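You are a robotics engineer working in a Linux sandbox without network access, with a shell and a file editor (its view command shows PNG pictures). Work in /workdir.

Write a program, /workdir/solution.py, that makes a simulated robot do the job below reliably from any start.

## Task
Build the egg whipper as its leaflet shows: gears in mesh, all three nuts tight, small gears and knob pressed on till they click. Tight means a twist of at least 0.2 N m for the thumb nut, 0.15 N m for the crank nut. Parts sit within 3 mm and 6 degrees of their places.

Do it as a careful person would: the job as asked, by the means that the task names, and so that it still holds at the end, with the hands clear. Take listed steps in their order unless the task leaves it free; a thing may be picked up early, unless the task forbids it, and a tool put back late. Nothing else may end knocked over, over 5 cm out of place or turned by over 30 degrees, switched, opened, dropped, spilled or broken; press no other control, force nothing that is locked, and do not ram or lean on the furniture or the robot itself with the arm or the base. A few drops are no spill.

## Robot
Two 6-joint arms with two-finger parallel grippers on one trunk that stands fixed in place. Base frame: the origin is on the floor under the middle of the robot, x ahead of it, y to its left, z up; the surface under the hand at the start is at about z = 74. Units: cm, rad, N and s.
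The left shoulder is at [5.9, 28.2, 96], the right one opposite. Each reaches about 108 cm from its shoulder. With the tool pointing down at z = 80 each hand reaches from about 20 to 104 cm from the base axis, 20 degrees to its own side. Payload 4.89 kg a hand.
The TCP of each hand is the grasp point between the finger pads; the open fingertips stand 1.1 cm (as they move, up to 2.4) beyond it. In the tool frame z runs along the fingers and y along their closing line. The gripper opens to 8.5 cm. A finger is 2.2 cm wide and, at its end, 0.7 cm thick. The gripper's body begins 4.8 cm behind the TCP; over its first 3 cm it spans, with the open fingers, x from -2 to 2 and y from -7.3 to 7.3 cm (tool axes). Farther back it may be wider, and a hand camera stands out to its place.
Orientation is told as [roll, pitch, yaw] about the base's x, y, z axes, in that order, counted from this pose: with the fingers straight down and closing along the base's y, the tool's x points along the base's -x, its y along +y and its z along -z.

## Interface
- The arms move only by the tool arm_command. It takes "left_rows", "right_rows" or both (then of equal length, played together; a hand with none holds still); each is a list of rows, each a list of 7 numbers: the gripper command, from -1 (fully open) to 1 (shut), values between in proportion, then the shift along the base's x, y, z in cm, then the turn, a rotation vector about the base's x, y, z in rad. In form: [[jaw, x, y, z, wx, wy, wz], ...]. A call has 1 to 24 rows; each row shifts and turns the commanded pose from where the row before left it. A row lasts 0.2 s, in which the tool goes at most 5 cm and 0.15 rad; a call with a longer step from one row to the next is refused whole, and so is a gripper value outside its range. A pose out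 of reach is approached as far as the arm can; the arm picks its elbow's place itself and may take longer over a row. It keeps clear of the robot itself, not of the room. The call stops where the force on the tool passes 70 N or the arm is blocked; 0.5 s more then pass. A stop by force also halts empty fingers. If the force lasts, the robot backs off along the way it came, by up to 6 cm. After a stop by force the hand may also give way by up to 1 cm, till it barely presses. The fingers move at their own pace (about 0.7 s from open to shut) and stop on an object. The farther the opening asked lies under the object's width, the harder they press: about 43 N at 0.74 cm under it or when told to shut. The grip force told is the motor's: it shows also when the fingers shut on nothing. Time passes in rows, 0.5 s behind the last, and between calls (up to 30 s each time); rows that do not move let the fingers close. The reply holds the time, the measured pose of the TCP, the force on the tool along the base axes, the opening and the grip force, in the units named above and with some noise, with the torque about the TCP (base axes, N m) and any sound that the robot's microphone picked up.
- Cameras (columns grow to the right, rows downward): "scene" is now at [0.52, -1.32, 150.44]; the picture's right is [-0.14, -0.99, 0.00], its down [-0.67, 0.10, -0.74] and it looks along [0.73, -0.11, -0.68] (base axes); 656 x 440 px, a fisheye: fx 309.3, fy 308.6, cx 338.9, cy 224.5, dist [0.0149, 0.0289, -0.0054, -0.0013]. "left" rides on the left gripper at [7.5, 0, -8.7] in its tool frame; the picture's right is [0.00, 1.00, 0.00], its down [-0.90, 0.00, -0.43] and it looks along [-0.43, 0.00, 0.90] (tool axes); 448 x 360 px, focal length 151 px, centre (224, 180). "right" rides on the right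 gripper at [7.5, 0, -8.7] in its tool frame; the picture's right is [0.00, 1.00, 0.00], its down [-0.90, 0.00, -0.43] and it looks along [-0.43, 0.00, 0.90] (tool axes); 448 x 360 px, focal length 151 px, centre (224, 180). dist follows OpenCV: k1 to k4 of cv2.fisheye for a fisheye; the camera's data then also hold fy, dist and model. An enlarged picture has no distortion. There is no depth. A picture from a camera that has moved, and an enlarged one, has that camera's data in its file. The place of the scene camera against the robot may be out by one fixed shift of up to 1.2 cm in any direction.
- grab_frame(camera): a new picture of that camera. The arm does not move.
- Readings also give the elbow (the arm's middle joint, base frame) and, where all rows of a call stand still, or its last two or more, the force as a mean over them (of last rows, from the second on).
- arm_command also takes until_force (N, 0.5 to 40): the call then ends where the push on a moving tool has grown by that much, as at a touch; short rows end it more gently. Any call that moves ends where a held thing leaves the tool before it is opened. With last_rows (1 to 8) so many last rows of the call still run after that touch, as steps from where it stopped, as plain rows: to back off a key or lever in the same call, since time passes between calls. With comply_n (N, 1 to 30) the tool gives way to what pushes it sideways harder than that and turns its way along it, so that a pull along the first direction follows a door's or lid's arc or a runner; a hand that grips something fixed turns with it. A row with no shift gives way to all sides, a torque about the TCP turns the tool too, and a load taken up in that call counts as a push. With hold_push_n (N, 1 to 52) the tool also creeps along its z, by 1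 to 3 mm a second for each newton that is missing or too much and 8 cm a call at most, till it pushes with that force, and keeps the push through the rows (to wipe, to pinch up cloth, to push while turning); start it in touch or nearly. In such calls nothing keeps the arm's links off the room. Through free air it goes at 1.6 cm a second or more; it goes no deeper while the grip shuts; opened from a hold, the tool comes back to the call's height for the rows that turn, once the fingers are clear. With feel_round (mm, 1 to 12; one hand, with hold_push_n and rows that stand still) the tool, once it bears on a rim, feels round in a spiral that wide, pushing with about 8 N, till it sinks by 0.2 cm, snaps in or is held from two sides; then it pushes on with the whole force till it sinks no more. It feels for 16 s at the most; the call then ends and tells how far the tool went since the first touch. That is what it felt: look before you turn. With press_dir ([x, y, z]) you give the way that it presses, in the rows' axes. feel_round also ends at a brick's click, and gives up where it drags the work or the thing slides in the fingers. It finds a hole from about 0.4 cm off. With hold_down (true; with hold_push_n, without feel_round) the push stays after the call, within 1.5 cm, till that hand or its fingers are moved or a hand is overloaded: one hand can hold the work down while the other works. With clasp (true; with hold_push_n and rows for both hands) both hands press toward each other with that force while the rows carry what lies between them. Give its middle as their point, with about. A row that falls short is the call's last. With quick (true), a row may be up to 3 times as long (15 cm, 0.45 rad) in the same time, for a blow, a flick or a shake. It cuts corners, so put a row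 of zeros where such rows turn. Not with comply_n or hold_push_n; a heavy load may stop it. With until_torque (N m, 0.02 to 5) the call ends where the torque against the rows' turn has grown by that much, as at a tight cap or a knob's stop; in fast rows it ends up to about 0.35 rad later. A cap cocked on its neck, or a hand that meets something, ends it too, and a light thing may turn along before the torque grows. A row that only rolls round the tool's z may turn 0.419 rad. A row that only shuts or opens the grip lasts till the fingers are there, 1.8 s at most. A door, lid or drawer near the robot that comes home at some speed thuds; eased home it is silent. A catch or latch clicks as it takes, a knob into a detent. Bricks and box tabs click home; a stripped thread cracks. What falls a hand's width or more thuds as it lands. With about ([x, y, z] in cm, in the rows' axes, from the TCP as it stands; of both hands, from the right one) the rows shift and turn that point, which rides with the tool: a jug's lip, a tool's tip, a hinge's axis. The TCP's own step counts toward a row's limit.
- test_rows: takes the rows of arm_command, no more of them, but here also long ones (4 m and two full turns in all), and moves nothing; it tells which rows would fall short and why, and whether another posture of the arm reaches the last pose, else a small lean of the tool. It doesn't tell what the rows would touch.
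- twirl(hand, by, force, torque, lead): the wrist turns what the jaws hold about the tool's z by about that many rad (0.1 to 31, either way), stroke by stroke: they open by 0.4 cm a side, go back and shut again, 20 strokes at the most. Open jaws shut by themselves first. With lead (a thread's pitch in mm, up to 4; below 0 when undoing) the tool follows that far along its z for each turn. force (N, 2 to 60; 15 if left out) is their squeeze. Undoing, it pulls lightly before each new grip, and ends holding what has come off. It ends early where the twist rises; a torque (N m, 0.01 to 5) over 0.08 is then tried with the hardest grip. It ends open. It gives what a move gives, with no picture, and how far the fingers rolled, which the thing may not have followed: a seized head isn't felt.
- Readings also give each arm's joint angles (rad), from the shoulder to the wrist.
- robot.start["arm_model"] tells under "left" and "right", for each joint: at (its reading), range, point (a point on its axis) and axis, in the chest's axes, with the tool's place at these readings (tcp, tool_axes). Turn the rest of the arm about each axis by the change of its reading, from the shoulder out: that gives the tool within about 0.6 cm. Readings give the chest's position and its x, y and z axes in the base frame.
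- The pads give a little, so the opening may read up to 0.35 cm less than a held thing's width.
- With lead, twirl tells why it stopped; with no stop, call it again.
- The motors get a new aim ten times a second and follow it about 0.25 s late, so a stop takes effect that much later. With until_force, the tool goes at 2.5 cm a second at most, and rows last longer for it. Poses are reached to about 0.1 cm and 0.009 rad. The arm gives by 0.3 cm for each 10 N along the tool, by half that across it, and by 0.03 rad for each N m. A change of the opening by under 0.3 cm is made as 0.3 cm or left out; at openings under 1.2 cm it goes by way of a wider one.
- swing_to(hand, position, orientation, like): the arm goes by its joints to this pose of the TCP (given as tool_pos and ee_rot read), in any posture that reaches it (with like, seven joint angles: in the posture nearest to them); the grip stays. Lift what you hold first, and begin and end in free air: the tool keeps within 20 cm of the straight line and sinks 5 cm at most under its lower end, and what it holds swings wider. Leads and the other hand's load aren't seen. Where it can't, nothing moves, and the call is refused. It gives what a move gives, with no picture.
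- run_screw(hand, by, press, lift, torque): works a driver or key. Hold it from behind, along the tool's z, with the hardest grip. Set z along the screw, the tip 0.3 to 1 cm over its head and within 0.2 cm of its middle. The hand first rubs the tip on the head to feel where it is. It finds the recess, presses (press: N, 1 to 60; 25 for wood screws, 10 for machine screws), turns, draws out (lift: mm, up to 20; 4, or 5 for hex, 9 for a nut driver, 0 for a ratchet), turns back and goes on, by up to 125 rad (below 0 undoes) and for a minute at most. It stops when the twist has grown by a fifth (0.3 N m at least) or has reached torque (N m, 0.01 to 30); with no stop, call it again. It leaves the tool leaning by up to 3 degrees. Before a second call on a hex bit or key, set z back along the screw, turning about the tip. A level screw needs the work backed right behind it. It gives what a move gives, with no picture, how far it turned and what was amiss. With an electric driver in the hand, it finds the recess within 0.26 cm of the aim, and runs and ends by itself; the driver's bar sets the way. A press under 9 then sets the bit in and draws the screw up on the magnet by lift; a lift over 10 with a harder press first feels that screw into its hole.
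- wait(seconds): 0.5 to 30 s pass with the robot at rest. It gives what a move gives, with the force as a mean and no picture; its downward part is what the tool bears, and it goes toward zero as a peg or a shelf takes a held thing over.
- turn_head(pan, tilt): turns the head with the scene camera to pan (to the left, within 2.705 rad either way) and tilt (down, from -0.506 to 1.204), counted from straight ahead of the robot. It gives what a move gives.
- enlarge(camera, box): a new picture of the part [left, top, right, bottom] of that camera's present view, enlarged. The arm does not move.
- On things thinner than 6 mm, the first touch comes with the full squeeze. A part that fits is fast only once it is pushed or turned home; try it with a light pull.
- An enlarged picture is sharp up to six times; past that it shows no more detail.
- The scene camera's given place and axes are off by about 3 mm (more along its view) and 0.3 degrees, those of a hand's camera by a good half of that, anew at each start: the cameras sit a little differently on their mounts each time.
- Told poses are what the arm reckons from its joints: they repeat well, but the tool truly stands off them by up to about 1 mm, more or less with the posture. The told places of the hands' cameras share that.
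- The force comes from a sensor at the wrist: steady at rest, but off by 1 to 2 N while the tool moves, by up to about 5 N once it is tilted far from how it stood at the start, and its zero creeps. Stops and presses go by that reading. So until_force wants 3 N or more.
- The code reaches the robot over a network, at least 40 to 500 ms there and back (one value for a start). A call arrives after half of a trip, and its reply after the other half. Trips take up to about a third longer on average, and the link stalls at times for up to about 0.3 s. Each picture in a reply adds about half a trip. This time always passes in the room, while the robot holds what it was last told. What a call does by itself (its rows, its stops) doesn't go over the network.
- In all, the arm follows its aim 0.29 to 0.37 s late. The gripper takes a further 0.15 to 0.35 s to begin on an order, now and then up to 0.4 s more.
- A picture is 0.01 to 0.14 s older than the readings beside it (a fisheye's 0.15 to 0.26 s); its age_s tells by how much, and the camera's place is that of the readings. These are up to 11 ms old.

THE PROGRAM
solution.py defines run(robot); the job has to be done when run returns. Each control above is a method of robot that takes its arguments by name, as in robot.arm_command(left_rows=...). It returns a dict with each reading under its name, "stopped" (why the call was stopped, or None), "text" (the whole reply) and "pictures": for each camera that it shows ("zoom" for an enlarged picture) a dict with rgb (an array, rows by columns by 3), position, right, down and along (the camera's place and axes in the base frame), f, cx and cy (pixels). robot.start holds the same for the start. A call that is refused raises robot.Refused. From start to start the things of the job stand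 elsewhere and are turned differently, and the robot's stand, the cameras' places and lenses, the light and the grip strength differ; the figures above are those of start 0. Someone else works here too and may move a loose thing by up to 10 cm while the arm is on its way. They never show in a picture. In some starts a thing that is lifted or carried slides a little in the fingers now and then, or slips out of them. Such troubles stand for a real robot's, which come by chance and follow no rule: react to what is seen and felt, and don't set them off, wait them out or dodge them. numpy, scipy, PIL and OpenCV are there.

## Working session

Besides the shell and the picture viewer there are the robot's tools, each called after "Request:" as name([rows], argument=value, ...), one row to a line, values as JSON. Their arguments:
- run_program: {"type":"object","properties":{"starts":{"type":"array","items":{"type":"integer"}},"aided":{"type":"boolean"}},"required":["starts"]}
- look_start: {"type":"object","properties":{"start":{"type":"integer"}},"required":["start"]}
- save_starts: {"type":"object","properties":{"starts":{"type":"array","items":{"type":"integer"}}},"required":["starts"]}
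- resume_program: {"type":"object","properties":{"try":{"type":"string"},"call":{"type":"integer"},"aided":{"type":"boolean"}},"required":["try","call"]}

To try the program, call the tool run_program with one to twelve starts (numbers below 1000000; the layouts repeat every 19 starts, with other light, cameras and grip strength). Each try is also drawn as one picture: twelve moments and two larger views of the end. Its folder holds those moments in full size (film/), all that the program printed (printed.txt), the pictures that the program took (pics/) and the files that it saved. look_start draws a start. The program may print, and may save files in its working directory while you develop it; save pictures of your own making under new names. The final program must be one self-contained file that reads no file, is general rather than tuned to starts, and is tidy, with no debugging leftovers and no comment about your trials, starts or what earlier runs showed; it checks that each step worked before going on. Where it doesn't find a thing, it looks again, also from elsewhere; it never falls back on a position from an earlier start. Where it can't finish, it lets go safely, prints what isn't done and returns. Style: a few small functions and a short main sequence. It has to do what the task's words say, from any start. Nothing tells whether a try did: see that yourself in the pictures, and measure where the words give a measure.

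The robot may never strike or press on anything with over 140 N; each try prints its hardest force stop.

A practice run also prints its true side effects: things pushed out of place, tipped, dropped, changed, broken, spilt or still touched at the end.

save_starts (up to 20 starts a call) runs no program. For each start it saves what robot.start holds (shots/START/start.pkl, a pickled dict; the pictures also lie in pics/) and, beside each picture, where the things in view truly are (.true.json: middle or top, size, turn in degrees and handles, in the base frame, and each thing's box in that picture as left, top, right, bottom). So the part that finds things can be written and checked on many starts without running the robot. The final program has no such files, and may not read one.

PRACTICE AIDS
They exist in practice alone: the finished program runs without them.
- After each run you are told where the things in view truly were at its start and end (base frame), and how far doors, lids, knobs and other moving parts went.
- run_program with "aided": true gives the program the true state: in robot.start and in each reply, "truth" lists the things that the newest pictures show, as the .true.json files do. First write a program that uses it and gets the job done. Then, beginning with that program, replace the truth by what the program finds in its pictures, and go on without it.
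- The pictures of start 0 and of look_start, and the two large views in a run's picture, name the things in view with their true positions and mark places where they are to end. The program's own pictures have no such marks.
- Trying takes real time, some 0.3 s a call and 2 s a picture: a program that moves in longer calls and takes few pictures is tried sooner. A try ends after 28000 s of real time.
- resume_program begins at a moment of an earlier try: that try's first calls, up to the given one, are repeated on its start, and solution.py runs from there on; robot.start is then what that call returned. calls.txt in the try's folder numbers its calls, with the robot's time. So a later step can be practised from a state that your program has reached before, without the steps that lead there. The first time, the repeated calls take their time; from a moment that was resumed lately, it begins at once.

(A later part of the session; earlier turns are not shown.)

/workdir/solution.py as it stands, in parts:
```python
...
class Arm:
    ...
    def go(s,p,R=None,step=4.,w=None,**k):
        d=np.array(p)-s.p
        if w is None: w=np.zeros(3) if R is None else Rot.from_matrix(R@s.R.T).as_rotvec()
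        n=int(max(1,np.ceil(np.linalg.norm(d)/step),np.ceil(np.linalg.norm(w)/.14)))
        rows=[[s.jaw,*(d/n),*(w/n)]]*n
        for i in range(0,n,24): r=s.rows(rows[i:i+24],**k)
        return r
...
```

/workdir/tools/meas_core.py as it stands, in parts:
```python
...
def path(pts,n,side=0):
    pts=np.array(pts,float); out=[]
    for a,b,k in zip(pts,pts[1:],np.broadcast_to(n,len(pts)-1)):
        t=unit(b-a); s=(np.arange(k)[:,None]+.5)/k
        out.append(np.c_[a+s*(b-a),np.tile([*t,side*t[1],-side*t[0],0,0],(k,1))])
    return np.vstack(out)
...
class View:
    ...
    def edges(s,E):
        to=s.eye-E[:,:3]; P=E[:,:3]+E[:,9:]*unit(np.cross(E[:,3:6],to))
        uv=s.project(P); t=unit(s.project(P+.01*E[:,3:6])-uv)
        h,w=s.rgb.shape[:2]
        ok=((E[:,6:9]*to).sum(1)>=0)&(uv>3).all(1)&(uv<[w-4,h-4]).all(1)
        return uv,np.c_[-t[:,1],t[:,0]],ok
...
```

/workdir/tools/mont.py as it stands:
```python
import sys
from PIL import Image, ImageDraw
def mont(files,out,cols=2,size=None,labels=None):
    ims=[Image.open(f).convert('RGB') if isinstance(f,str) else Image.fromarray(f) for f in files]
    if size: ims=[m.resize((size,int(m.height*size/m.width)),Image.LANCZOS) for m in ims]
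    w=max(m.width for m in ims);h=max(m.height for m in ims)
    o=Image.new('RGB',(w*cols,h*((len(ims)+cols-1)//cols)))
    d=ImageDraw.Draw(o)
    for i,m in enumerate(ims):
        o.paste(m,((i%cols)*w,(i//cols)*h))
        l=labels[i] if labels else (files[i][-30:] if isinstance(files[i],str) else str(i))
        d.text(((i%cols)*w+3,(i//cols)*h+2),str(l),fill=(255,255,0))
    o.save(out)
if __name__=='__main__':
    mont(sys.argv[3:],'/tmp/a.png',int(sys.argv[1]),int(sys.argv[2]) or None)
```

View /tmp/a.png

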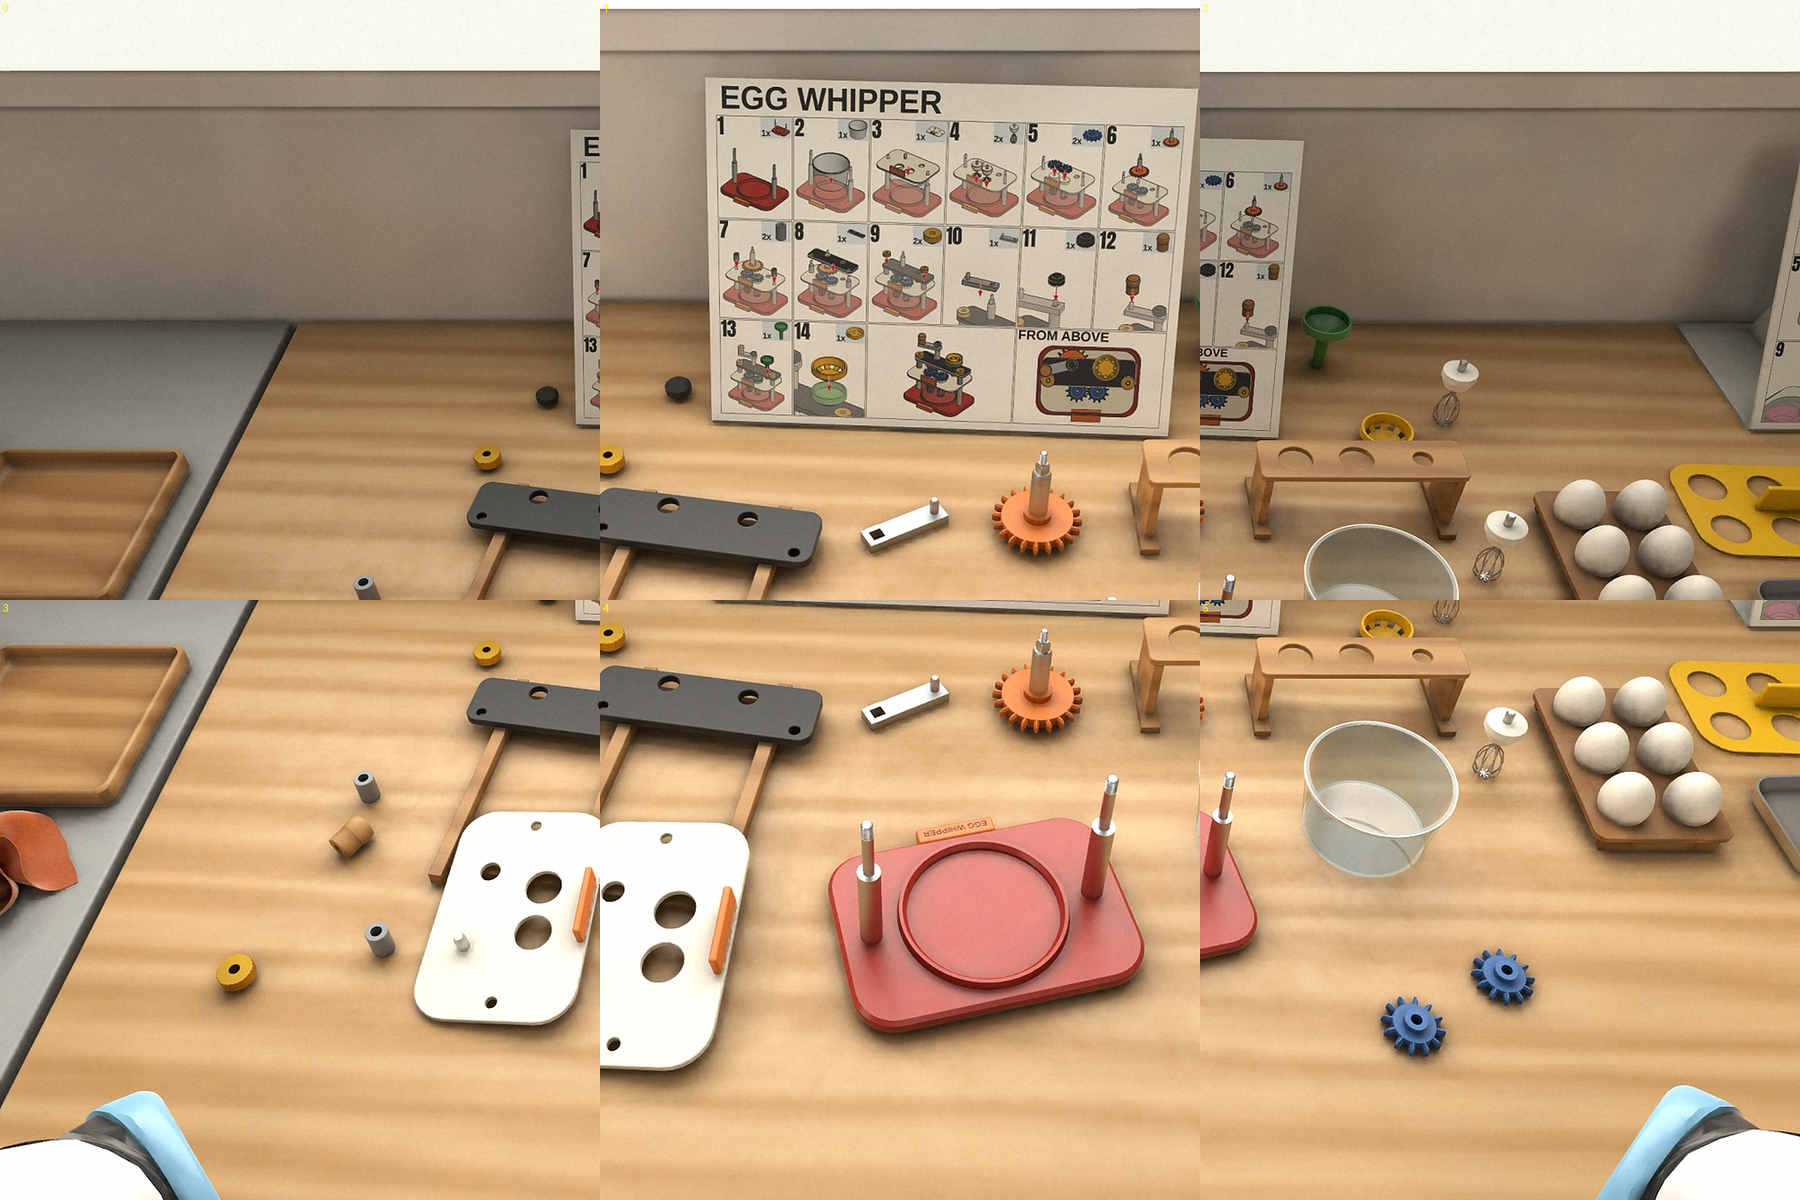

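```bash
cd /workdir && python3 -c "
import pickle,sys,json,glob
import numpy as np
d=pickle.load(open('runs/006_start19/sv.pkl','rb'))
for i in range(6):
    p=d['scene',i]; print({k:(np.round(v,3).tolist() if k!='rgb' and not isinstance(v,str) else '') for k,v in p.items()})
print(d['left',0].keys())
from collections import defaultdict
far=defaultdict(list)
for s in range(19):
    T={}
    for f in glob.glob(f'shots/{s}/pics/*.true.json'):
        for t in json.load(open(f))['things']: T[t['name'],tuple(t['centre'])]=t
    for (n,c),t in T.items():
        r=np.hypot(c[0]-6,abs(c[1])-42); far[n].append((round(r),s,c[0],c[1],t['foot_top_z'][0]))
for n,v in far.items(): print(n,len(v),sorted(v)[::-1][:5],'near',sorted(v)[0])
"; cat tools/meas3.py | head -50
```

```text
{'position': [0.31, -0.0, 149.94], 'right': [-0.001, -1.0, 0.0], 'down': [-0.717, 0.001, -0.698], 'along': [0.698, -0.0, -0.717], 'f': 1129.5, 'cx': 809.7, 'cy': 546.6, 'age_s': 0.169, 'rgb': ''}
{'position': [0.31, -0.0, 149.94], 'right': [-0.001, -1.0, 0.0], 'down': [-0.717, 0.001, -0.698], 'along': [0.698, -0.0, -0.717], 'f': 1315.7, 'cx': 331.9, 'cy': 556.5, 'age_s': 0.172, 'rgb': ''}
{'position': [0.31, -0.0, 149.94], 'right': [-0.001, -1.0, 0.0], 'down': [-0.717, 0.001, -0.698], 'along': [0.698, -0.0, -0.717], 'f': 1123.4, 'cx': -161.8, 'cy': 545.9, 'age_s': 0.187, 'rgb': ''}
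{'position': [0.31, -0.0, 149.94], 'right': [-0.001, -1.0, 0.0], 'down': [-0.717, 0.001, -0.698], 'along': [0.698, -0.0, -0.717], 'f': 1128.6, 'cx': 809.7, 'cy': 104.7, 'age_s': 0.17, 'rgb': ''}
{'position': [0.31, -0.0, 149.94], 'right': [-0.001, -1.0, 0.0], 'down': [-0.717, 0.001, -0.698], 'along': [0.698, -0.0, -0.717], 'f': 1314.5, 'cx': 332.2, 'cy': 94.7, 'age_s': 0.185, 'rgb': ''}
{'position': [0.31, -0.0, 149.94], 'right': [-0.001, -1.0, 0.0], 'down': [-0.717, 0.001, -0.698], 'along': [0.698, -0.0, -0.717], 'f': 1122.6, 'cx': -161.6, 'cy': 105.4, 'age_s': 0.168, 'rgb': ''}
dict_keys(['position', 'right', 'down', 'along', 'f', 'cx', 'cy', 'age_s', 'rgb', 'p', 'R'])
whipper base 19 [(77, 8, 71.0, -1.4, 74.0), (72, 14, 66.6, -2.3, 74.0), (72, 6, 68.1, -5.3, 74.0), (71, 16, 67.6, -6.0, 74.0), (68, 10, 63.8, -5.4, 74.0)] near (51, 5, 46.1, -10.5, 74.0)
whipper bowl 19 [(68, 8, 70.2, -21.1, 74.0), (62, 6, 65.6, -25.0, 74.0), (60, 16, 64.5, -29.6, 74.0), (59, 13, 63.6, -30.6, 74.0), (58, 14, 63.1, -30.4, 74.0)] near (44, 9, 46.4, -24.0, 74.0)
gear deck 19 [(71, 1, 77.1, 41.5, 74.0), (65, 10, 67.0, 18.9, 75.4), (64, 5, 62.6, 11.1, 75.4), (63, 8, 66.9, 25.7, 75.4), (61, 17, 64.5, 25.4, 75.4)] near (32, 11, 34.9, 29.4, 73.9)
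bridge plate 19 [(79, 6, 81.5, 20.2, 75.4), (78, 10, 80.1, 18.0, 75.4), (77, 5, 75.5, 9.6, 75.4), (77, 2, 79.0, 16.6, 75.4), (75, 8, 79.9, 26.6, 75.4)] near (59, 3, 64.9, 33.8, 75.4)
beater 38 [(97, 14, 103.0, -33.2, 74.0), (90, 2, 88.6, -5.6, 74.0), (89, 8, 90.6, -13.8, 74.0), (88, 15, 93.4, -30.6, 74.0), (85, 8, 90.3, -28.3, 74.0)] near (31, 7, 37.0, -37.6, 74.0)
large gear 19 [(87, 6, 87.1, -11.6, 74.0), (85, 8, 84.5, 8.7, 74.0), (83, 15, 83.0, -11.2, 74.0), (81, 10, 81.1, -10.4, 74.0), (80, 14, 80.2, -12.1, 74.0)] near (54, 16, 50.2, -10.8, 74.0)
spacer sleeve 38 [(86, 17, 91.9, 32.1, 74.0), (81, 4, 86.2, 33.8, 74.0), (80, 16, 83.8, 23.9, 74.0), (78, 2, 83.8, 35.4, 74.0), (76, 4, 79.2, 23.2, 74.0)] near (38, 1, 38.8, 22.8, 74.0)
crank arm 19 [(89, 16, 85.7, 2.4, 74.0), (88, 6, 85.0, 4.2, 74.0), (87, 10, 83.2, 2.7, 74.0), (87, 2, 92.1, 26.9, 74.0), (85, 1, 88.3, 19.6, 74.0)] near (51, 8, 42.3, 6.4, 74.0)
funnel 19 [(92, 2, 97.8, -31.1, 74.0), (91, 13, 96.2, -32.3, 74.0), (90, 0, 95.5, -29.4, 74.0), (87, 12, 92.9, -46.0, 74.0), (86, 16, 91.1, -31.7, 74.0)] near (38, 10, 44.1, -37.9, 74.0)
yolk strainer 18 [(99, 6, 104.9, -46.2, 74.0), (98, 2, 103.8, -40.8, 74.0), (91, 13, 96.7, -45.7, 74.0), (89, 17, 95.0, -46.3, 74.0), (89, 8, 95.3, -46.1, 74.0)] near (39, 15, 44.0, -35.6, 74.0)
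small gear 38 [(95, 15, 101.1, -42.4, 74.0), (93, 17, 98.1, -32.6, 74.0), (91, 10, 97.2, -46.0, 74.0), (91, 6, 96.7, -37.4, 74.0), (89, 9, 94.7, -34.9, 74.0)] near (34, 12, 36.3, -27.6, 74.0)
thumb nut 36 [(94, 5, 95.8, 13.7, 74.0), (89, 10, 93.7, 29.0, 74.0), (88, 14, 93.2, 31.7, 74.0), (87, 8, 91.1, 25.0, 74.0), (86, 10, 88.8, 20.4, 74.0)] near (36, 0, 42.3, 40.8, 74.0)
crank nut 3 [(87, 2, 83.5, -2.8, 74.0), (85, 5, 89.0, 24.1, 74.0), (74, 3, 72.1, 8.0, 74.0)] near (74, 3, 72.1, 8.0, 74.0)
from meas import *
cL,cR=np.load('tools/calL.npy'),np.load('tools/calR.npy')
def CV(name,c,idx=range(4)):
    vs=V(name,idx)
    for v in vs: v.eye=v.eye+v.R@c[:3]; v.axes=v.axes@rot(v.R@c[3:]).T
    return vs
from rect import back
def tri(vs,uvs):
    A=0;b=0
    for v,uv in zip(vs,uvs):
        dd=unit(np.array([*((np.array(uv)-v.c)/v.f),1])@v.axes); M=np.eye(3)-np.outer(dd,dd); A=A+M; b=b+M@v.eye
    return np.linalg.solve(A,b)
def go(vs,loc,x0,sg,names,widths=(5,4,3,2,2,1.5,1.5,1.5)):
    x,s,inf=fit(vs,loc,x0,sg,widths)
    print(' '.join('%s=%.3f'%(a,b) for a,b in zip(names.split(),x)), ['%.2f'%((i[3]&(abs(i[2])<.8)).sum()/i[4].sum()) for i in inf])
    return x,[draw(v,i) for v,i in zip(vs,inf)]
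if __name__=='__main__':
    ims=[]
    vs=CV('deck',cL)
    h1=tri(vs,[(234,26),(234,56),(111,130),(342,147)]);h2=tri(vs,[(216,296),(215,279),(328,230),(112,216)]);h3=tri(vs,[(260,238),(260,227),(291,166),(190,229)])
    print(h1,h2,h3,np.linalg.norm(h1-h2)); pin=tri(vs,[(287,122),(285,140),(197,117),(287,215)])
    ex=unit(h2-h1); ez=unit(np.cross(ex,h3-h1)); R=np.c_[ex,np.cross(ez,ex),ez]; c=(h1+h2)/2; print(R.T@(pin-c),R.T@(h3-c))
    def loc(x,v):
        E=np.vstack([slab(x[6],x[7],x[8],0,x[9]),ring(x[11],0,x[10]),ring(x[11],0,-x[10]),ring(x[14],0,x[12],x[13]),ring(x[14],0,-x[12],x[13]),ring(x[17],0,x[15],x[16]),ring(x[21],x[20],x[18],x[19]),flank(x[22],.1,x[22],x[20]-.2,x[18],x[19])])
        return placed(E,rot(x[3:6])@R,c+x[:3])
    x,im=go(vs,loc,[0]*6+[9.7,6.6,3,-.1,8.3,.48,2.1,-2.1,1.58,3.4,3,.88,*(R.T@(pin-c)),.33,.5],[.2]*3+[.03]*3+[.1]*17,'x y z a b c A B C Y post rp bx by rb fx fy rf px py pz rtop rpin'); ims+=im[:2]
    vs=CV('bridge',cL)
    h1=tri(vs,[(356,175),(358,177),(274,50),(228,44)]);h2=tri(vs,[(95,124),(99,136),(145,259),(274,278)]); print(h1,h2,np.linalg.norm(h1-h2))
    yaw=np.radians(-99.6); c=np.array([70,17.75,76.2])-rot([0,0,yaw])@[0,1.7,0]
    def loc(x,v):
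        E=np.vstack([slab(x[4],x[5],x[6],0,x[7]),ring(x[9],0,x[8]),ring(x[9],0,-x[8]),ring(x[12],0,x[10],x[11]),ring(x[15],0,x[13],x[14])])
        return pose(E,x[0],x[1],x[3],x[2])
    x,im=go(vs,loc,[*c,yaw,9.7,2.9,1.2,1.7,8.2,.5,-3.55,3.42,.95,3.5,3.0,.88],[.2]*3+[.03]+[.1]*12,'x y z yaw A B C Y post rp sx sy rs fx fy rf'); ims+=im[:2]
    vs=CV('base',cL)
    h1=tri(vs,[(75,212),(103,235),(202,331),(303,322)][2:]+[]) if 0 else None
    h1=tri([vs[0],vs[2],vs[3]],[(75,212),(202,331),(303,322)]);h2=tri(vs,[(393,125),(376,205),(234,81),(134,111)]); print(h1,h2,np.linalg.norm(h1-h2))
    yaw=np.radians(103.6); c=np.array([50.4,-4.7,74])+rot([0,0,yaw])@[0,.6,0]
    def loc(x,v):
        E=np.vstack([slab(x[3],x[4],x[5],x[6]),ring(x[7],x[9]),ring(x[8],x[9])]+[e for s in(1,-1) for e in (ring(x[12],x[11],s*x[10],n=20),ring(x[14],x[13],s*x[10],n=20),flank(x[15],x[13]+1,x[15],x[11]-.3,s*x[10]),flank(x[14],2,x[14],x[13]-.3,s*x[10]))]+[slab(x[16],x[17],0,x[18],x[19],n=(10,4))[[*range(14),*range(24,28)]]])
        return pose(E,x[0],x[1],x[2])
    x,im=go(vs,loc,[c[0],c[1],yaw,10.5,7.2,3,.9,6.1,5.7,1.8,8.2,14.4,.3,9.4,.8,.4,3,.6,.6,-7.8],[.2]*2+[.03]+[.15]*17,'x y yaw A B C zt ro ri zr post ztop rtop zsh rsh rpost la lb lz ly'); ims+=im[:2]
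    mont(ims[2:],'/tmp/a.png',2,size=640)
```

```bash
cd /workdir && python3 -c "
import pickle,sys
sys.path.insert(0,'tools')
from mont import mont
d=pickle.load(open('runs/004_start0/sv.pkl','rb'))
ks=[('deck',0),('bridge',0),('sleeve',1),('nut',1),('knob',0),('knob',1),('cnut',1),('crank',1),('base',0),('sgear',1),('bowl',1),('lgear',1),('beater',1),('strainer',1),('funnel',1)]
mont([d[k]['rgb'] for k in ks],'/tmp/a.png',5,340,ks)
"
```

```text
(no output)
```

View /tmp/a.png

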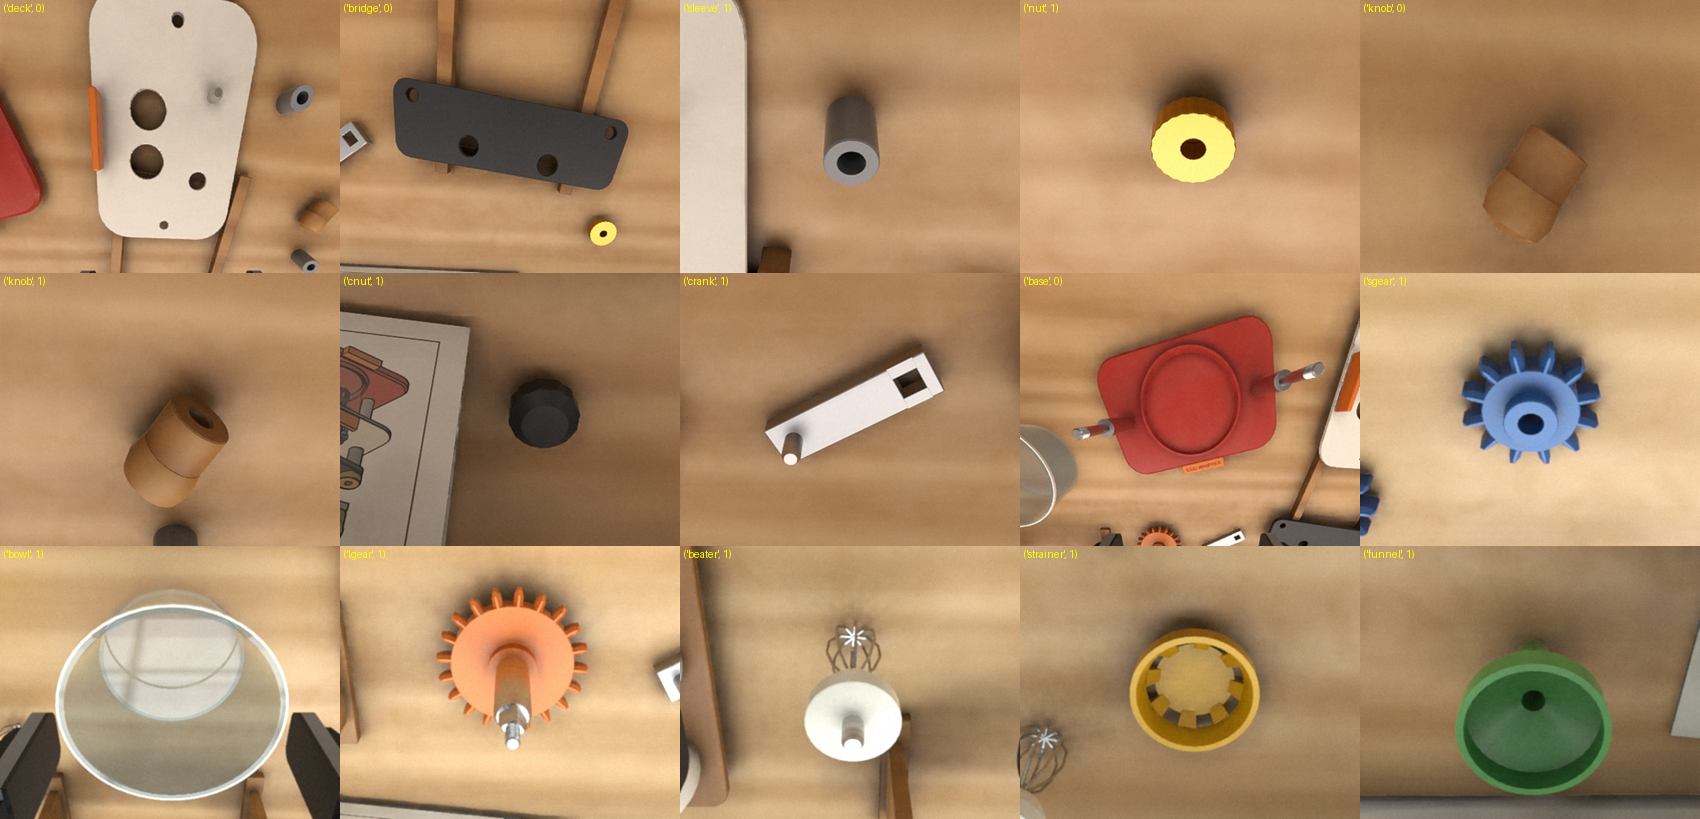

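```bash
cd /workdir && cat > tools/build.sh <<'EOF'
#!/bin/bash
# usage: build.sh [dev main file]; concatenates src/*.py (+ optional dev tail) into solution.py
cd /workdir
first=1; : > /tmp/built.py
for f in src/[0-9]*.py "$@"; do [ $first = 1 ] || printf '\n\n' >> /tmp/built.py; first=0; cat $f >> /tmp/built.py; done
python3 -m py_compile /tmp/built.py && cp /tmp/built.py solution.py && wc -l solution.py
EOF
chmod +x tools/build.sh
cat > tools/load.py <<'EOF'
"""exec the src files into a namespace for offline tests"""
import glob,sys,pickle,json,time
sys.path.insert(0,'/workdir/tools')
from mont import mont
for _f in sorted(glob.glob('/workdir/src/[0-9]*.py')):
    exec(compile(open(_f).read(),_f,'exec'),globals())
np.set_printoptions(precision=3,suppress=True,linewidth=160)
def survey(s): return pickle.load(open(glob.glob(f'/workdir/runs/00[67]_start{19+s}/sv.pkl')[0],'rb'))
NAMES={'whipper base':'base','whipper bowl':'bowl','gear deck':'deck','bridge plate':'bridge','spacer sleeve':'sleeve','crank arm':'crank','yolk strainer':'strainer','crank knob':'knob'}
def truth(s):
    T={}
    for f in glob.glob(f'/workdir/shots/{s}/pics/*.true.json'):
        for t in json.load(open(f))['things']: T[t['name'],tuple(t['centre'])]=dict(t,name=NAMES.get(t['name'],t['name']))
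    return list(T.values())
def draw(v,E,im=None,z=1,col=(0,255,0)):
    if im is None: im=cv2.resize(v.rgb.clip(0,255).astype('u1'),None,fx=z,fy=z,interpolation=cv2.INTER_CUBIC)
    uv,n,ok=v.outline(E)
    for a in uv[ok]: cv2.circle(im,tuple(int(x) for x in ((a+.5)*z-.5)*16),16,col,-1,cv2.LINE_AA,4)
    return im
EOF
cat > src/00_head.py <<'EOF'
"""Build the egg whipper as its leaflet shows.

The parts are found in the head camera's picture. A hand camera then measures each part, first
where it lies and again in the fingers, and measures the place where it is to go. Every seat,
click and twist is checked before the next step. Lengths are in cm, poses are 4 x 4 matrices.
"""
import itertools
from dataclasses import dataclass, field

import cv2
import numpy as np
from numpy import array, pi
from numpy.linalg import inv, norm
from scipy.spatial.transform import Rotation

TABLE = 74.0
UP = array([0.0, 0.0, 1.0])


class Trouble(Exception):
    """A step did not work."""
EOF
cat > src/10_geometry.py <<'EOF'
# ---------------------------------------------------------------- geometry

def unit(v):
    return v / (norm(v, axis=-1, keepdims=True) + 1e-9)


def wrap(angle, period=2 * pi):
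    return (angle + period / 2) % period - period / 2


def pose(place=(0, 0, 0), turn=(0, 0, 0)):
    """One pose or many, from places and rotation vectors."""
    place, turn = np.broadcast_arrays(array(place, float), array(turn, float))
    out = np.zeros(place.shape[:-1] + (4, 4))
    out[..., :3, :3] = Rotation.from_rotvec(turn.reshape(-1, 3).copy()).as_matrix().reshape(place.shape + (3,))
    out[..., :3, 3], out[..., 3, 3] = place, 1
    return out


def spin(yaw):
    return pose(turn=np.multiply.outer(yaw, UP))


def shift(x=0, y=0, z=0):
    return pose((x, y, z))


def turned(frame, vectors):
    return vectors @ np.swapaxes(frame[..., :3, :3], -1, -2)


def moved(frame, points):
    return turned(frame, points) + frame[..., None, :3, 3]


def turn_of(frame):
    return Rotation.from_matrix(frame[..., :3, :3]).as_rotvec()


def yaw_of(frame):
    return np.arctan2(frame[..., 1, 0] - frame[..., 0, 1], frame[..., 0, 0] + frame[..., 1, 1])


def nudged(frame, change):
    """The pose shifted by change[:3] and turned about its own origin by change[3:]."""
    out = pose(turn=change[3:]) @ frame
    out[:3, 3] = frame[:3, 3] + change[:3]
    return out


def grid(*axes):
    return np.stack(np.meshgrid(*axes, indexing="ij"), -1).reshape(-1, len(axes))


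def block(half_x, half_y, bottom, top, x=0.0, y=0.0, corner=0.0):
    """An upright box with rounded corners."""
    return [x, y, half_x, half_y, corner, bottom, top]


def drum(radius, bottom, top, x=0.0, y=0.0):
    return block(radius, radius, bottom, top, x, y, radius)


def distance(points, blocks):
    """Signed distance from points to the nearest of the blocks."""
    x, y, half_x, half_y, corner, bottom, top = array(blocks, "f4").T
    points = points.astype("f4")
    dx = abs(points[..., :1] - x) - half_x + corner
    dy = abs(points[..., 1:2] - y) - half_y + corner
    flat = np.hypot(dx.clip(0), dy.clip(0)) + np.maximum(dx, dy).clip(max=0) - corner
    tall = np.maximum(bottom - points[..., 2:], points[..., 2:] - top)
    return (np.hypot(flat.clip(0), tall.clip(0)) + np.maximum(flat, tall).clip(max=0)).min(-1)


# An edge is a row: point (3), direction (3), the side from which it shows (3), and, for the
# outline of a round flank, how far it stands off the point as seen from the camera (1).

def ring(radius, z, x=0.0, y=0.0, side=0, count=36):
    angle = np.arange(count) * 2 * pi / count
    out = np.c_[np.cos(angle), np.sin(angle), 0 * angle]
    return np.c_[radius * out + [x, y, z], np.cross(UP, out), side * out, 0 * angle]


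def line(start, end, count, side=0):
    start, end = array(start, float), array(end, float)
    along, share = unit(end - start), (np.arange(count)[:, None] + 0.5) / count
    return np.c_[start + share * (end - start), np.tile([*along, *(side * np.cross(along, UP)), 0], (count, 1))]


def flank(radius, bottom, top_radius, top, x=0.0, y=0.0, count=5):
    axis = line((x, y, bottom), (x, y, top), count)[:, :9]
    radii = np.linspace(radius, top_radius, 2 * count + 1)[1::2]
    return np.r_[np.c_[axis, radii], np.c_[axis, -radii]]


def frame_edges(half_x, half_y, z, x=0.0, y=0.0, corner=0.0, side=0, counts=(12, 8)):
    """The outline of a rounded rectangle."""
    rows = []
    for quarter in range(4):
        a, b = (half_y, half_x) if quarter % 2 else (half_x, half_y)
        piece = [line((corner - a, -b, z), (a - corner, -b, z), counts[quarter % 2], side)]
        if corner:
            piece.append(ring(corner, z, a - corner, b - corner, side, 16)[1:4])
        rows.append(placed(shift(x, y) @ spin(quarter * pi / 2), np.vstack(piece)))
    return np.vstack(rows)


def teeth(count, root, tip, z):
    tooth = np.r_[line((root, -0.2, z), (tip - 0.3, -0.19, z), 2), line((root, 0.2, z), (tip - 0.3, 0.19, z), 2),
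                  line((tip, -0.1, z), (tip, 0.1, z), 1)]
    return np.vstack(placed(spin(np.arange(count) * 2 * pi / count), tooth))


def placed(frame, edges):
    stand_off = np.broadcast_to(edges[:, 9:], frame.shape[:-2] + (len(edges), 1))
    return np.concatenate([moved(frame, edges[:, :3]), turned(frame, edges[:, 3:6]),
                           turned(frame, edges[:, 6:9]), stand_off], -1)
EOF
cat > src/20_parts.py <<'EOF'
# ---------------------------------------------------------------- the parts

@dataclass
class Kind:
    """What a sort of thing looks like, in its own frame: z up, the origin in its underside."""
    name: str
    blocks: list                 # its solid body
    edges: list
    spots: dict                  # colour name: points that show this colour
    period: float = 0.0          # the turn about z that brings it back to itself; 0 if round
    rests: list = field(default_factory=lambda: [shift()])

    def __post_init__(self):
        self.edges = np.vstack(self.edges)
        self.spots = {colour: np.vstack(rows)[:, :3] for colour, rows in self.spots.items()}
        self.height = max(b[6] for b in self.blocks)
        self.radius = max(np.hypot(abs(b[0]) + b[2] - b[4], abs(b[1]) + b[3] - b[4]) + b[4] for b in self.blocks)


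POSTS = [(-8.2, 0.0), (8.2, 0.0)]
BEATER_HOLES = [(-2.1, -2.0), (2.1, -2.0)]
SHAFT, FUNNEL_HOLE, CRANK_PIN = (-3.55, 3.41), (3.5, 3.0), (5.55, 0.0)

BASE = Kind(
    "base",
    [block(10.5, 7.2, 0, 1.2, corner=3), *(drum(0.8, 1.2, 9.2, *at) for at in POSTS),
     *(drum(0.4, 9.2, 14.4, *at) for at in POSTS)],
    [frame_edges(10.5, 7.2, 1.2, corner=3), ring(6.02, 1.85), ring(5.55, 1.85),
     frame_edges(3, 0.6, 0.66, y=-7.8, counts=(8, 2))[:10],
     *(rows for at in POSTS for rows in (ring(0.3, 14.4, *at, count=16), ring(0.8, 9.2, *at, count=16),
                                         flank(0.4, 9.6, 0.4, 13.0, *at), flank(0.8, 3, 0.8, 9, *at)))],
    {"red": [frame_edges(9.7, 6.5, 1.2, corner=3, counts=(3, 1))[::2], ring(3, 1.2, count=4)],
     "orange": [line((-3, -8.1, 0.66), (3, -8.1, 0.66), 4)]}, 2 * pi)
BOWL = Kind(
    "bowl", [drum(6.3, 0, 7.55)],
    [ring(6.32, 7.5, count=48), ring(6.05, 7.55, count=48)],
    {"glass": [ring(3.5, 0.3, count=8), ring(6.18, 7.55, count=12)]})
DECK = Kind(
    "deck",
    [block(9.7, 6.6, 0, 0.5, corner=3), block(3, 0.27, 0.5, 2.5, y=-6.13), drum(0.45, 0.5, 2.1, *SHAFT)],
    [frame_edges(9.7, 6.6, 0.5, corner=3), ring(0.85, 0.5, *FUNNEL_HOLE, count=20),
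     frame_edges(3, 0.27, 2.5, y=-6.13, counts=(6, 1)), *(ring(0.455, 0.5, *at, count=16) for at in POSTS),
     *(ring(1.54, 0.5, *at, count=24) for at in BEATER_HOLES)],
    {"white": [frame_edges(8.9, 5.2, 0.5, corner=2, counts=(3, 2))[::2], ring(0.8, 0.5, y=2, count=2)],
     "orange": [line((-3, -6.13, 2.3), (3, -6.13, 2.3), 3)]}, 2 * pi,
    [shift(), shift(z=1.4)])
BRIDGE = Kind(
    "bridge", [block(9.7, 2.87, 0, 0.8, y=1.865, corner=1.2)],
    [frame_edges(9.7, 2.87, 0.8, y=1.865, corner=1.2, counts=(16, 5)), ring(0.925, 0.8, *SHAFT, count=24),
     ring(0.85, 0.8, *FUNNEL_HOLE, count=24), *(ring(0.5, 0.8, *at, count=20) for at in POSTS)],
    {"slate": [frame_edges(9.0, 2.2, 0.8, y=1.865, counts=(5, 1))]}, 2 * pi, [shift(z=1.4), shift()])
BEATER = Kind(
    "beater", [drum(1.2, 0, 5.9), drum(1.48, 5.9, 6.5), drum(1.78, 6.5, 7.3), drum(0.39, 7.3, 8.5)],
    [ring(1.78, 7.3, count=48), ring(1.78, 6.5, side=1), ring(0.3, 8.5, count=12), flank(0.39, 7.4, 0.39, 8.3, count=3)],
    {"white": [ring(1.2, 7.3, count=8)]}, rests=[shift(), shift(z=0.8)])
SMALL_GEAR = Kind(
    "small gear", [drum(2.3, 0, 0.5), drum(1.62, 0, 1.0), drum(0.87, 1.0, 1.6)],
    [ring(0.87, 1.6), ring(0.42, 1.6, count=24), teeth(12, 1.75, 2.38, 0.6)],
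    {"blue": [ring(1.3, 1.0, count=8)]}, pi / 6)
LARGE_GEAR = Kind(
    "large gear", [drum(3.7, 0, 0.8), drum(3.03, 0, 1.6), drum(1.1, 1.6, 2.2), drum(0.8, 2.2, 7.0),
                   drum(0.5, 7.0, 7.9), drum(0.3, 7.9, 9.07)],
    [ring(3.03, 1.6, count=40), ring(1.1, 2.2, count=20), flank(0.8, 2.5, 0.8, 6.8, count=8),
     ring(0.22, 9.07, count=12), teeth(20, 3.15, 3.78, 1.0)],
    {"orange": [ring(2.2, 1.6, count=10)]}, pi / 10)
SLEEVE = Kind(
    "sleeve", [drum(0.9, 0, 2.7)],
    [ring(0.86, 2.7), ring(0.455, 2.7, count=24), flank(0.9, 0.2, 0.9, 2.5), ring(0.9, 0.05, side=1, count=20)],
    {"grey": [ring(0.66, 2.7, count=4), line((0, 0, 0.2), (0, 0, 1.6), 3)]})
THUMB_NUT = Kind(
    "thumb nut", [drum(1.4, 0, 1.5)],
    [ring(1.35, 1.5), ring(0.42, 1.5, count=24), ring(1.4, 0.05, side=1, count=24)],
    {"yellow": [ring(0.9, 1.5, count=6)]})
CRANK = Kind(
    "crank", [block(3.72, 0.98, 0, 1.0, x=2.72), drum(0.4, 1.0, 2.45, *CRANK_PIN)],
    [frame_edges(3.72, 0.98, 1.0, x=2.72, counts=(12, 5)), frame_edges(0.49, 0.49, 1.0, counts=(5, 5)),
     ring(0.27, 2.45, *CRANK_PIN, count=16), flank(0.4, 1.1, 0.4, 2.3, *CRANK_PIN, count=3)],
    {"silver": [line((0.8, 0, 1), (5, 0, 1), 5)]}, 2 * pi)
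CRANK_NUT = Kind(
    "crank nut", [drum(1.23, 0, 1.1), drum(0.85, 1.1, 1.6)],
    [ring(1.23, 1.1, side=-1), ring(1.23, 0.05, side=1), flank(1.23, 0.1, 1.23, 1.1, count=3), ring(0.8, 1.6, count=16)],
    {"black": [ring(0.7, 1.2, count=6)]})
KNOB = Kind(
    "knob", [drum(1.15, 0, 3.3)],
    [flank(1.15, 0.1, 1.15, 1.5), flank(1.17, 1.7, 1.3, 2.4, count=3), flank(1.3, 2.4, 1.15, 3.1, count=3),
     ring(1.15, 0.03, count=24), ring(1.16, 1.6, side=1, count=24), ring(1.12, 3.15, count=24), ring(0.42, 0, count=12)],
    {"brown": [line((0, 0, 0.2), (0, 0, 3.2), 5)]}, rests=[pose((-1.7, 0, 1.15), (0, pi / 2 - 0.06, 0))])
FUNNEL = Kind(
    "funnel", [drum(0.7, 0, 4.4), drum(1.6, 4.9, 5.5), drum(2.71, 5.5, 6.6)],
    [ring(2.71, 6.6, count=48), ring(2.45, 6.6, count=48), ring(2.71, 5.5, side=1), flank(0.7, 0.1, 0.7, 3.0)],
    {"green": [ring(1.7, 6.3, count=8)]}, rests=[shift(), shift(z=2.8)])
STRAINER = Kind(
    "strainer", [drum(2.71, 0.8, 1.8), drum(2.2, 0, 0.8)],
    [ring(2.71, 1.8, count=48), ring(2.45, 1.8, count=48), ring(2.71, 0.8, side=1)],
    {"yellow": [ring(2.57, 1.8, count=8), ring(0.6, 1.0, count=3)]})

PARTS = [BASE, BOWL, DECK, BRIDGE, LARGE_GEAR, BEATER, BEATER, SMALL_GEAR, SMALL_GEAR, FUNNEL, STRAINER, CRANK,
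         THUMB_NUT, THUMB_NUT, SLEEVE, SLEEVE, CRANK_NUT, KNOB]
EOF
cat > src/30_vision.py <<'EOF'
# ---------------------------------------------------------------- vision

class View:
    """A pinhole picture with its camera."""

    def __init__(self, picture):
        self.rgb = cv2.GaussianBlur(picture["rgb"].astype("f4"), (0, 0), 0.8)
        self.eye = array(picture["position"], float)
        self.axes = unit(array([picture["right"], picture["down"], picture["along"]], float))
        self.focal, self.centre = picture["f"], array([picture["cx"], picture["cy"]]) - 0.5
        self.cache = {}

    def project(self, points):
        seen = (points - self.eye) @ self.axes.T
        return self.centre + self.focal * seen[..., :2] / seen[..., 2:].clip(0.5)

    def shows(self, pixels):
        return (pixels > 3).all(-1) & (pixels < array(self.rgb.shape[1::-1]) - 4).all(-1)

    def scale(self, point):
        """Pixels to the centimetre at this point."""
        return self.focal / max((point - self.eye) @ self.axes[2], 1.0)

    def outline(self, edges):
        """Where edges lie in the picture, their normals there, and whether they face the camera."""
        back = self.eye - edges[..., :3]
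        points = edges[..., :3] + edges[..., 9:] * unit(np.cross(edges[..., 3:6], back))
        pixels = self.project(points)
        along = unit(self.project(points + 0.02 * edges[..., 3:6]) - pixels)
        return pixels, along[..., ::-1] * [-1, 1], ((edges[..., 6:9] * back).sum(-1) >= 0) & self.shows(pixels)

    def grain(self, blur):
        """How strong an edge is at each pixel, and its direction as a doubled angle."""
        blur = 2.0 ** round(np.log2(max(blur, 1)))
        if blur not in self.cache:
            dx, dy = cv2.Sobel(self.rgb, -1, 1, 0), cv2.Sobel(self.rgb, -1, 0, 1)
            xx, yy, xy = (dx * dx).sum(2), (dy * dy).sum(2), (dx * dy).sum(2)
            steep = np.sqrt(xx + yy) + 1e-3
            field = np.dstack([xx - yy, 2 * xy]) / (steep * (steep + 0.3 * self.rgb.mean(2) + 10))[..., None]
            self.cache[blur] = cv2.GaussianBlur(field, (0, 0), blur) * np.hypot(1, blur / 2)
        return self.cache[blur]


def sample(image, pixels):
    flat = pixels.reshape(-1, 2).astype("f4")
    padded = np.r_[flat, np.zeros((-len(flat) % 1024, 2), "f4")].reshape(-1, 1024, 2)
    values = cv2.remap(image, padded, None, cv2.INTER_LINEAR)
    return values.reshape(-1, *image.shape[2:])[:len(flat)].reshape(pixels.shape[:-1] + image.shape[2:])


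def mosaic(pictures, focal=1200.0):
    """One picture from several enlargements of the same view."""
    corners = array([(array([[0, 0], p["rgb"].shape[1::-1]]) - [p["cx"], p["cy"]]) * focal / p["f"] for p in pictures])
    low = corners.min((0, 1))
    canvas = np.zeros((*(corners.max((0, 1)) - low).astype(int)[::-1], 3), "u1")
    for picture, corner in sorted(zip(pictures, corners), key=lambda pair: pair[0]["f"]):
        zoom = focal / picture["f"]
        left, top = corner[0] - low + (zoom - 1) / 2
        cv2.warpAffine(picture["rgb"], array([[zoom, 0, left], [0, zoom, top]]), canvas.shape[1::-1], canvas,
                       borderMode=cv2.BORDER_TRANSPARENT)
    return dict(pictures[0], rgb=canvas, f=focal, cx=-low[0], cy=-low[1])


def edge_score(view, edges, poses, step):
    """How well the picture's edges bear out each of the poses."""
    pixels, normal, shown = view.outline(placed(poses, edges))
    grain = sample(view.grain(0.5 * step * view.scale(poses[0, :3, 3])), pixels)
    agree = grain[..., 0] * (normal[..., 0] ** 2 - normal[..., 1] ** 2) + grain[..., 1] * 2 * normal.prod(-1)
    return (agree * shown).sum(-1) / np.maximum(shown.sum(-1), 0.5 * len(edges))
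EOF
cat > /tmp/t1.py <<'EOF'
from load import *
K={k.name:k for k in PARTS}
out={}
for s in range(19):
    d=survey(s); v=View(mosaic([d['scene',i] for i in range(6)]))
    res=[]
    for t in truth(s):
        k=K[t['name']]; c=array(t['centre']); y=np.radians(t['yaw'])
        off={'base':(0,-.6),'bridge':(0,1.865),'crank':(2.72,0)}.get(k.name,(0,0))
        T=shift(c[0],c[1],c[2]-k.height/2 if k.name!='deck' else c[2]-1.25)@spin(y)@shift(-off[0],-off[1])
        g=grid(np.arange(-2.4,2.5,.15),np.arange(-2.4,2.5,.15),[0]); P=pose(g)@T
        sc=edge_score(v,k.edges,P,.15); res.append((k.name,T,sc))
    tot=sum(r[2] for r in res); o=g[tot.argmax()]
    near=norm(g-o,axis=1)<.8
    out[s]=[(n,pose(g[near][sc[near].argmax()])@T,sc[near].max()) for n,T,sc in res]
    print(s,o,' '.join('%s:%.2f'%(n[:4],x) for n,T,x in out[s]))
    if s==2:
        im=None
        for n,T,x in out[s]: im=draw(v,placed(T,K[n].edges),im)
        cv2.imwrite('/tmp/a.png',im[250:,:,::-1])
pickle.dump(out,open('/tmp/truth_scene.pkl','wb'))
EOF
cp /tmp/t1.py tools/t1.py; cd tools && time python3 t1.py
```

```text
0 [ 0.3 -0.9  0. ] base:0.51 bowl:0.74 deck:0.56 brid:0.78 beat:0.19 beat:0.34 larg:0.32 slee:0.77 slee:0.75 cran:0.64 funn:0.53 stra:0.52 smal:0.39 smal:0.34 thum:0.69 thum:0.74
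1 [-0.3  0.6  0. ] base:0.64 bowl:0.80 deck:0.81 brid:0.79 beat:0.65 beat:0.64 larg:0.33 slee:0.76 slee:0.75 cran:0.57 funn:0.81 stra:0.76 smal:0.58 smal:0.52 thum:0.81 thum:0.81
2 [ 0.15 -0.45  0.  ] base:0.62 bowl:0.71 deck:0.67 brid:0.82 beat:0.54 beat:0.66 larg:0.30 slee:0.73 slee:0.70 cran:0.53 funn:0.77 stra:0.76 smal:0.50 smal:0.55 thum:0.68 cran:0.77
3 [ 0.3  -0.15  0.  ] base:0.68 bowl:0.76 deck:0.72 brid:0.78 beat:0.67 beat:0.65 larg:0.30 slee:0.74 slee:0.73 cran:0.53 funn:0.76 stra:0.76 smal:0.58 smal:0.60 thum:0.76 cran:0.83
4 [ 0.45 -0.45  0.  ] base:0.61 bowl:0.73 deck:0.89 brid:0.79 beat:0.63 beat:0.67 larg:0.30 slee:0.68 slee:0.70 cran:0.60 funn:0.74 stra:0.27 smal:0.62 smal:0.41 thum:0.70 thum:0.79
5 [0.3  0.75 0.  ] base:0.56 bowl:0.79 deck:0.90 brid:0.79 beat:0.65 beat:0.67 larg:0.30 slee:0.75 slee:0.71 cran:0.56 funn:0.72 smal:0.56 smal:0.55 thum:0.65 thum:0.81 cran:0.72
6 [0.45 1.05 0.  ] base:0.60 bowl:0.71 deck:0.52 brid:0.78 beat:0.62 beat:0.66 larg:0.27 slee:0.47 slee:0.56 cran:0.60 funn:0.77 stra:0.74 smal:0.59 smal:0.22 thum:0.78 thum:0.76
7 [-0.6  -0.15  0.  ] base:0.62 bowl:0.58 deck:0.75 brid:0.82 beat:0.67 beat:0.59 larg:0.30 slee:0.73 slee:0.76 cran:0.60 funn:0.81 stra:0.77 smal:0.52 smal:0.53 thum:0.72 thum:0.79
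8 [ 0.45 -0.45  0.  ] base:0.62 bowl:0.82 deck:0.88 brid:0.77 beat:0.66 beat:0.64 larg:0.25 slee:0.72 slee:0.74 cran:0.77 funn:0.79 stra:0.74 smal:0.56 smal:0.48 thum:0.82 thum:0.72
9 [-0.45 -0.3   0.  ] base:0.65 bowl:0.73 deck:0.84 brid:0.77 beat:0.64 beat:0.66 larg:0.31 slee:0.74 slee:0.77 cran:0.63 funn:0.84 stra:0.75 smal:0.60 smal:0.38 thum:0.82 thum:0.83
10 [-1.35 -0.45  0.  ] base:0.60 bowl:0.72 deck:0.87 brid:0.74 beat:0.63 beat:0.64 larg:0.30 slee:0.72 slee:0.78 cran:0.58 funn:0.76 stra:0.73 smal:0.53 smal:0.36 thum:0.68 thum:0.63
11 [-1.05 -0.6   0.  ] base:0.64 bowl:0.79 deck:0.55 brid:0.82 beat:0.65 beat:0.65 larg:0.34 slee:0.73 slee:0.71 cran:0.64 funn:0.75 stra:0.78 smal:0.51 smal:0.44 thum:0.72 thum:0.83
12 [ 0.15 -0.    0.  ] base:0.62 bowl:0.81 deck:0.90 brid:0.81 beat:0.72 beat:0.70 larg:0.33 slee:0.75 slee:0.74 cran:0.65 funn:0.75 stra:0.72 smal:0.60 smal:0.35 thum:0.75 thum:0.81
13 [1.05 0.6  0.  ] base:0.63 bowl:0.74 deck:0.82 brid:0.80 beat:0.54 beat:0.63 larg:0.30 slee:0.73 slee:0.82 cran:0.62 funn:0.76 stra:0.76 smal:0.55 smal:0.57 thum:0.75 thum:0.75
14 [ 0.15 -1.2   0.  ] base:0.64 bowl:0.81 deck:0.84 brid:0.80 beat:0.63 beat:0.47 larg:0.28 slee:0.76 slee:0.76 cran:0.56 funn:0.76 stra:0.67 smal:0.59 smal:0.58 thum:0.67 thum:0.78
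15 [-0.3 -0.6  0. ] base:0.58 bowl:0.78 deck:0.57 brid:0.77 beat:0.64 beat:0.50 larg:0.28 slee:0.72 slee:0.70 cran:0.65 funn:0.67 stra:0.74 smal:0.57 smal:0.25 thum:0.74 thum:0.79
16 [ 0.15 -0.75  0.  ] base:0.65 bowl:0.82 deck:0.59 brid:0.80 beat:0.61 beat:0.63 larg:0.33 slee:0.72 slee:0.74 cran:0.59 funn:0.79 stra:0.77 smal:0.60 smal:0.52 thum:0.81 thum:0.69
17 [-0.45  0.75  0.  ] base:0.55 bowl:0.73 deck:0.85 brid:0.71 beat:0.59 beat:0.62 larg:0.32 slee:0.78 slee:0.68 cran:0.35 funn:0.76 stra:0.41 smal:0.24 smal:0.57 thum:0.65 thum:0.76
18 [ 0.6  -0.45  0.  ] base:0.64 bowl:0.81 deck:0.71 brid:0.80 beat:0.72 beat:0.66 larg:0.33 slee:0.75 slee:0.74 cran:0.64 funn:0.72 stra:0.41 smal:0.61 smal:0.42 thum:0.76 thum:0.85
real	0m14.866s
user	0m14.888s
sys	0m0.611s
```

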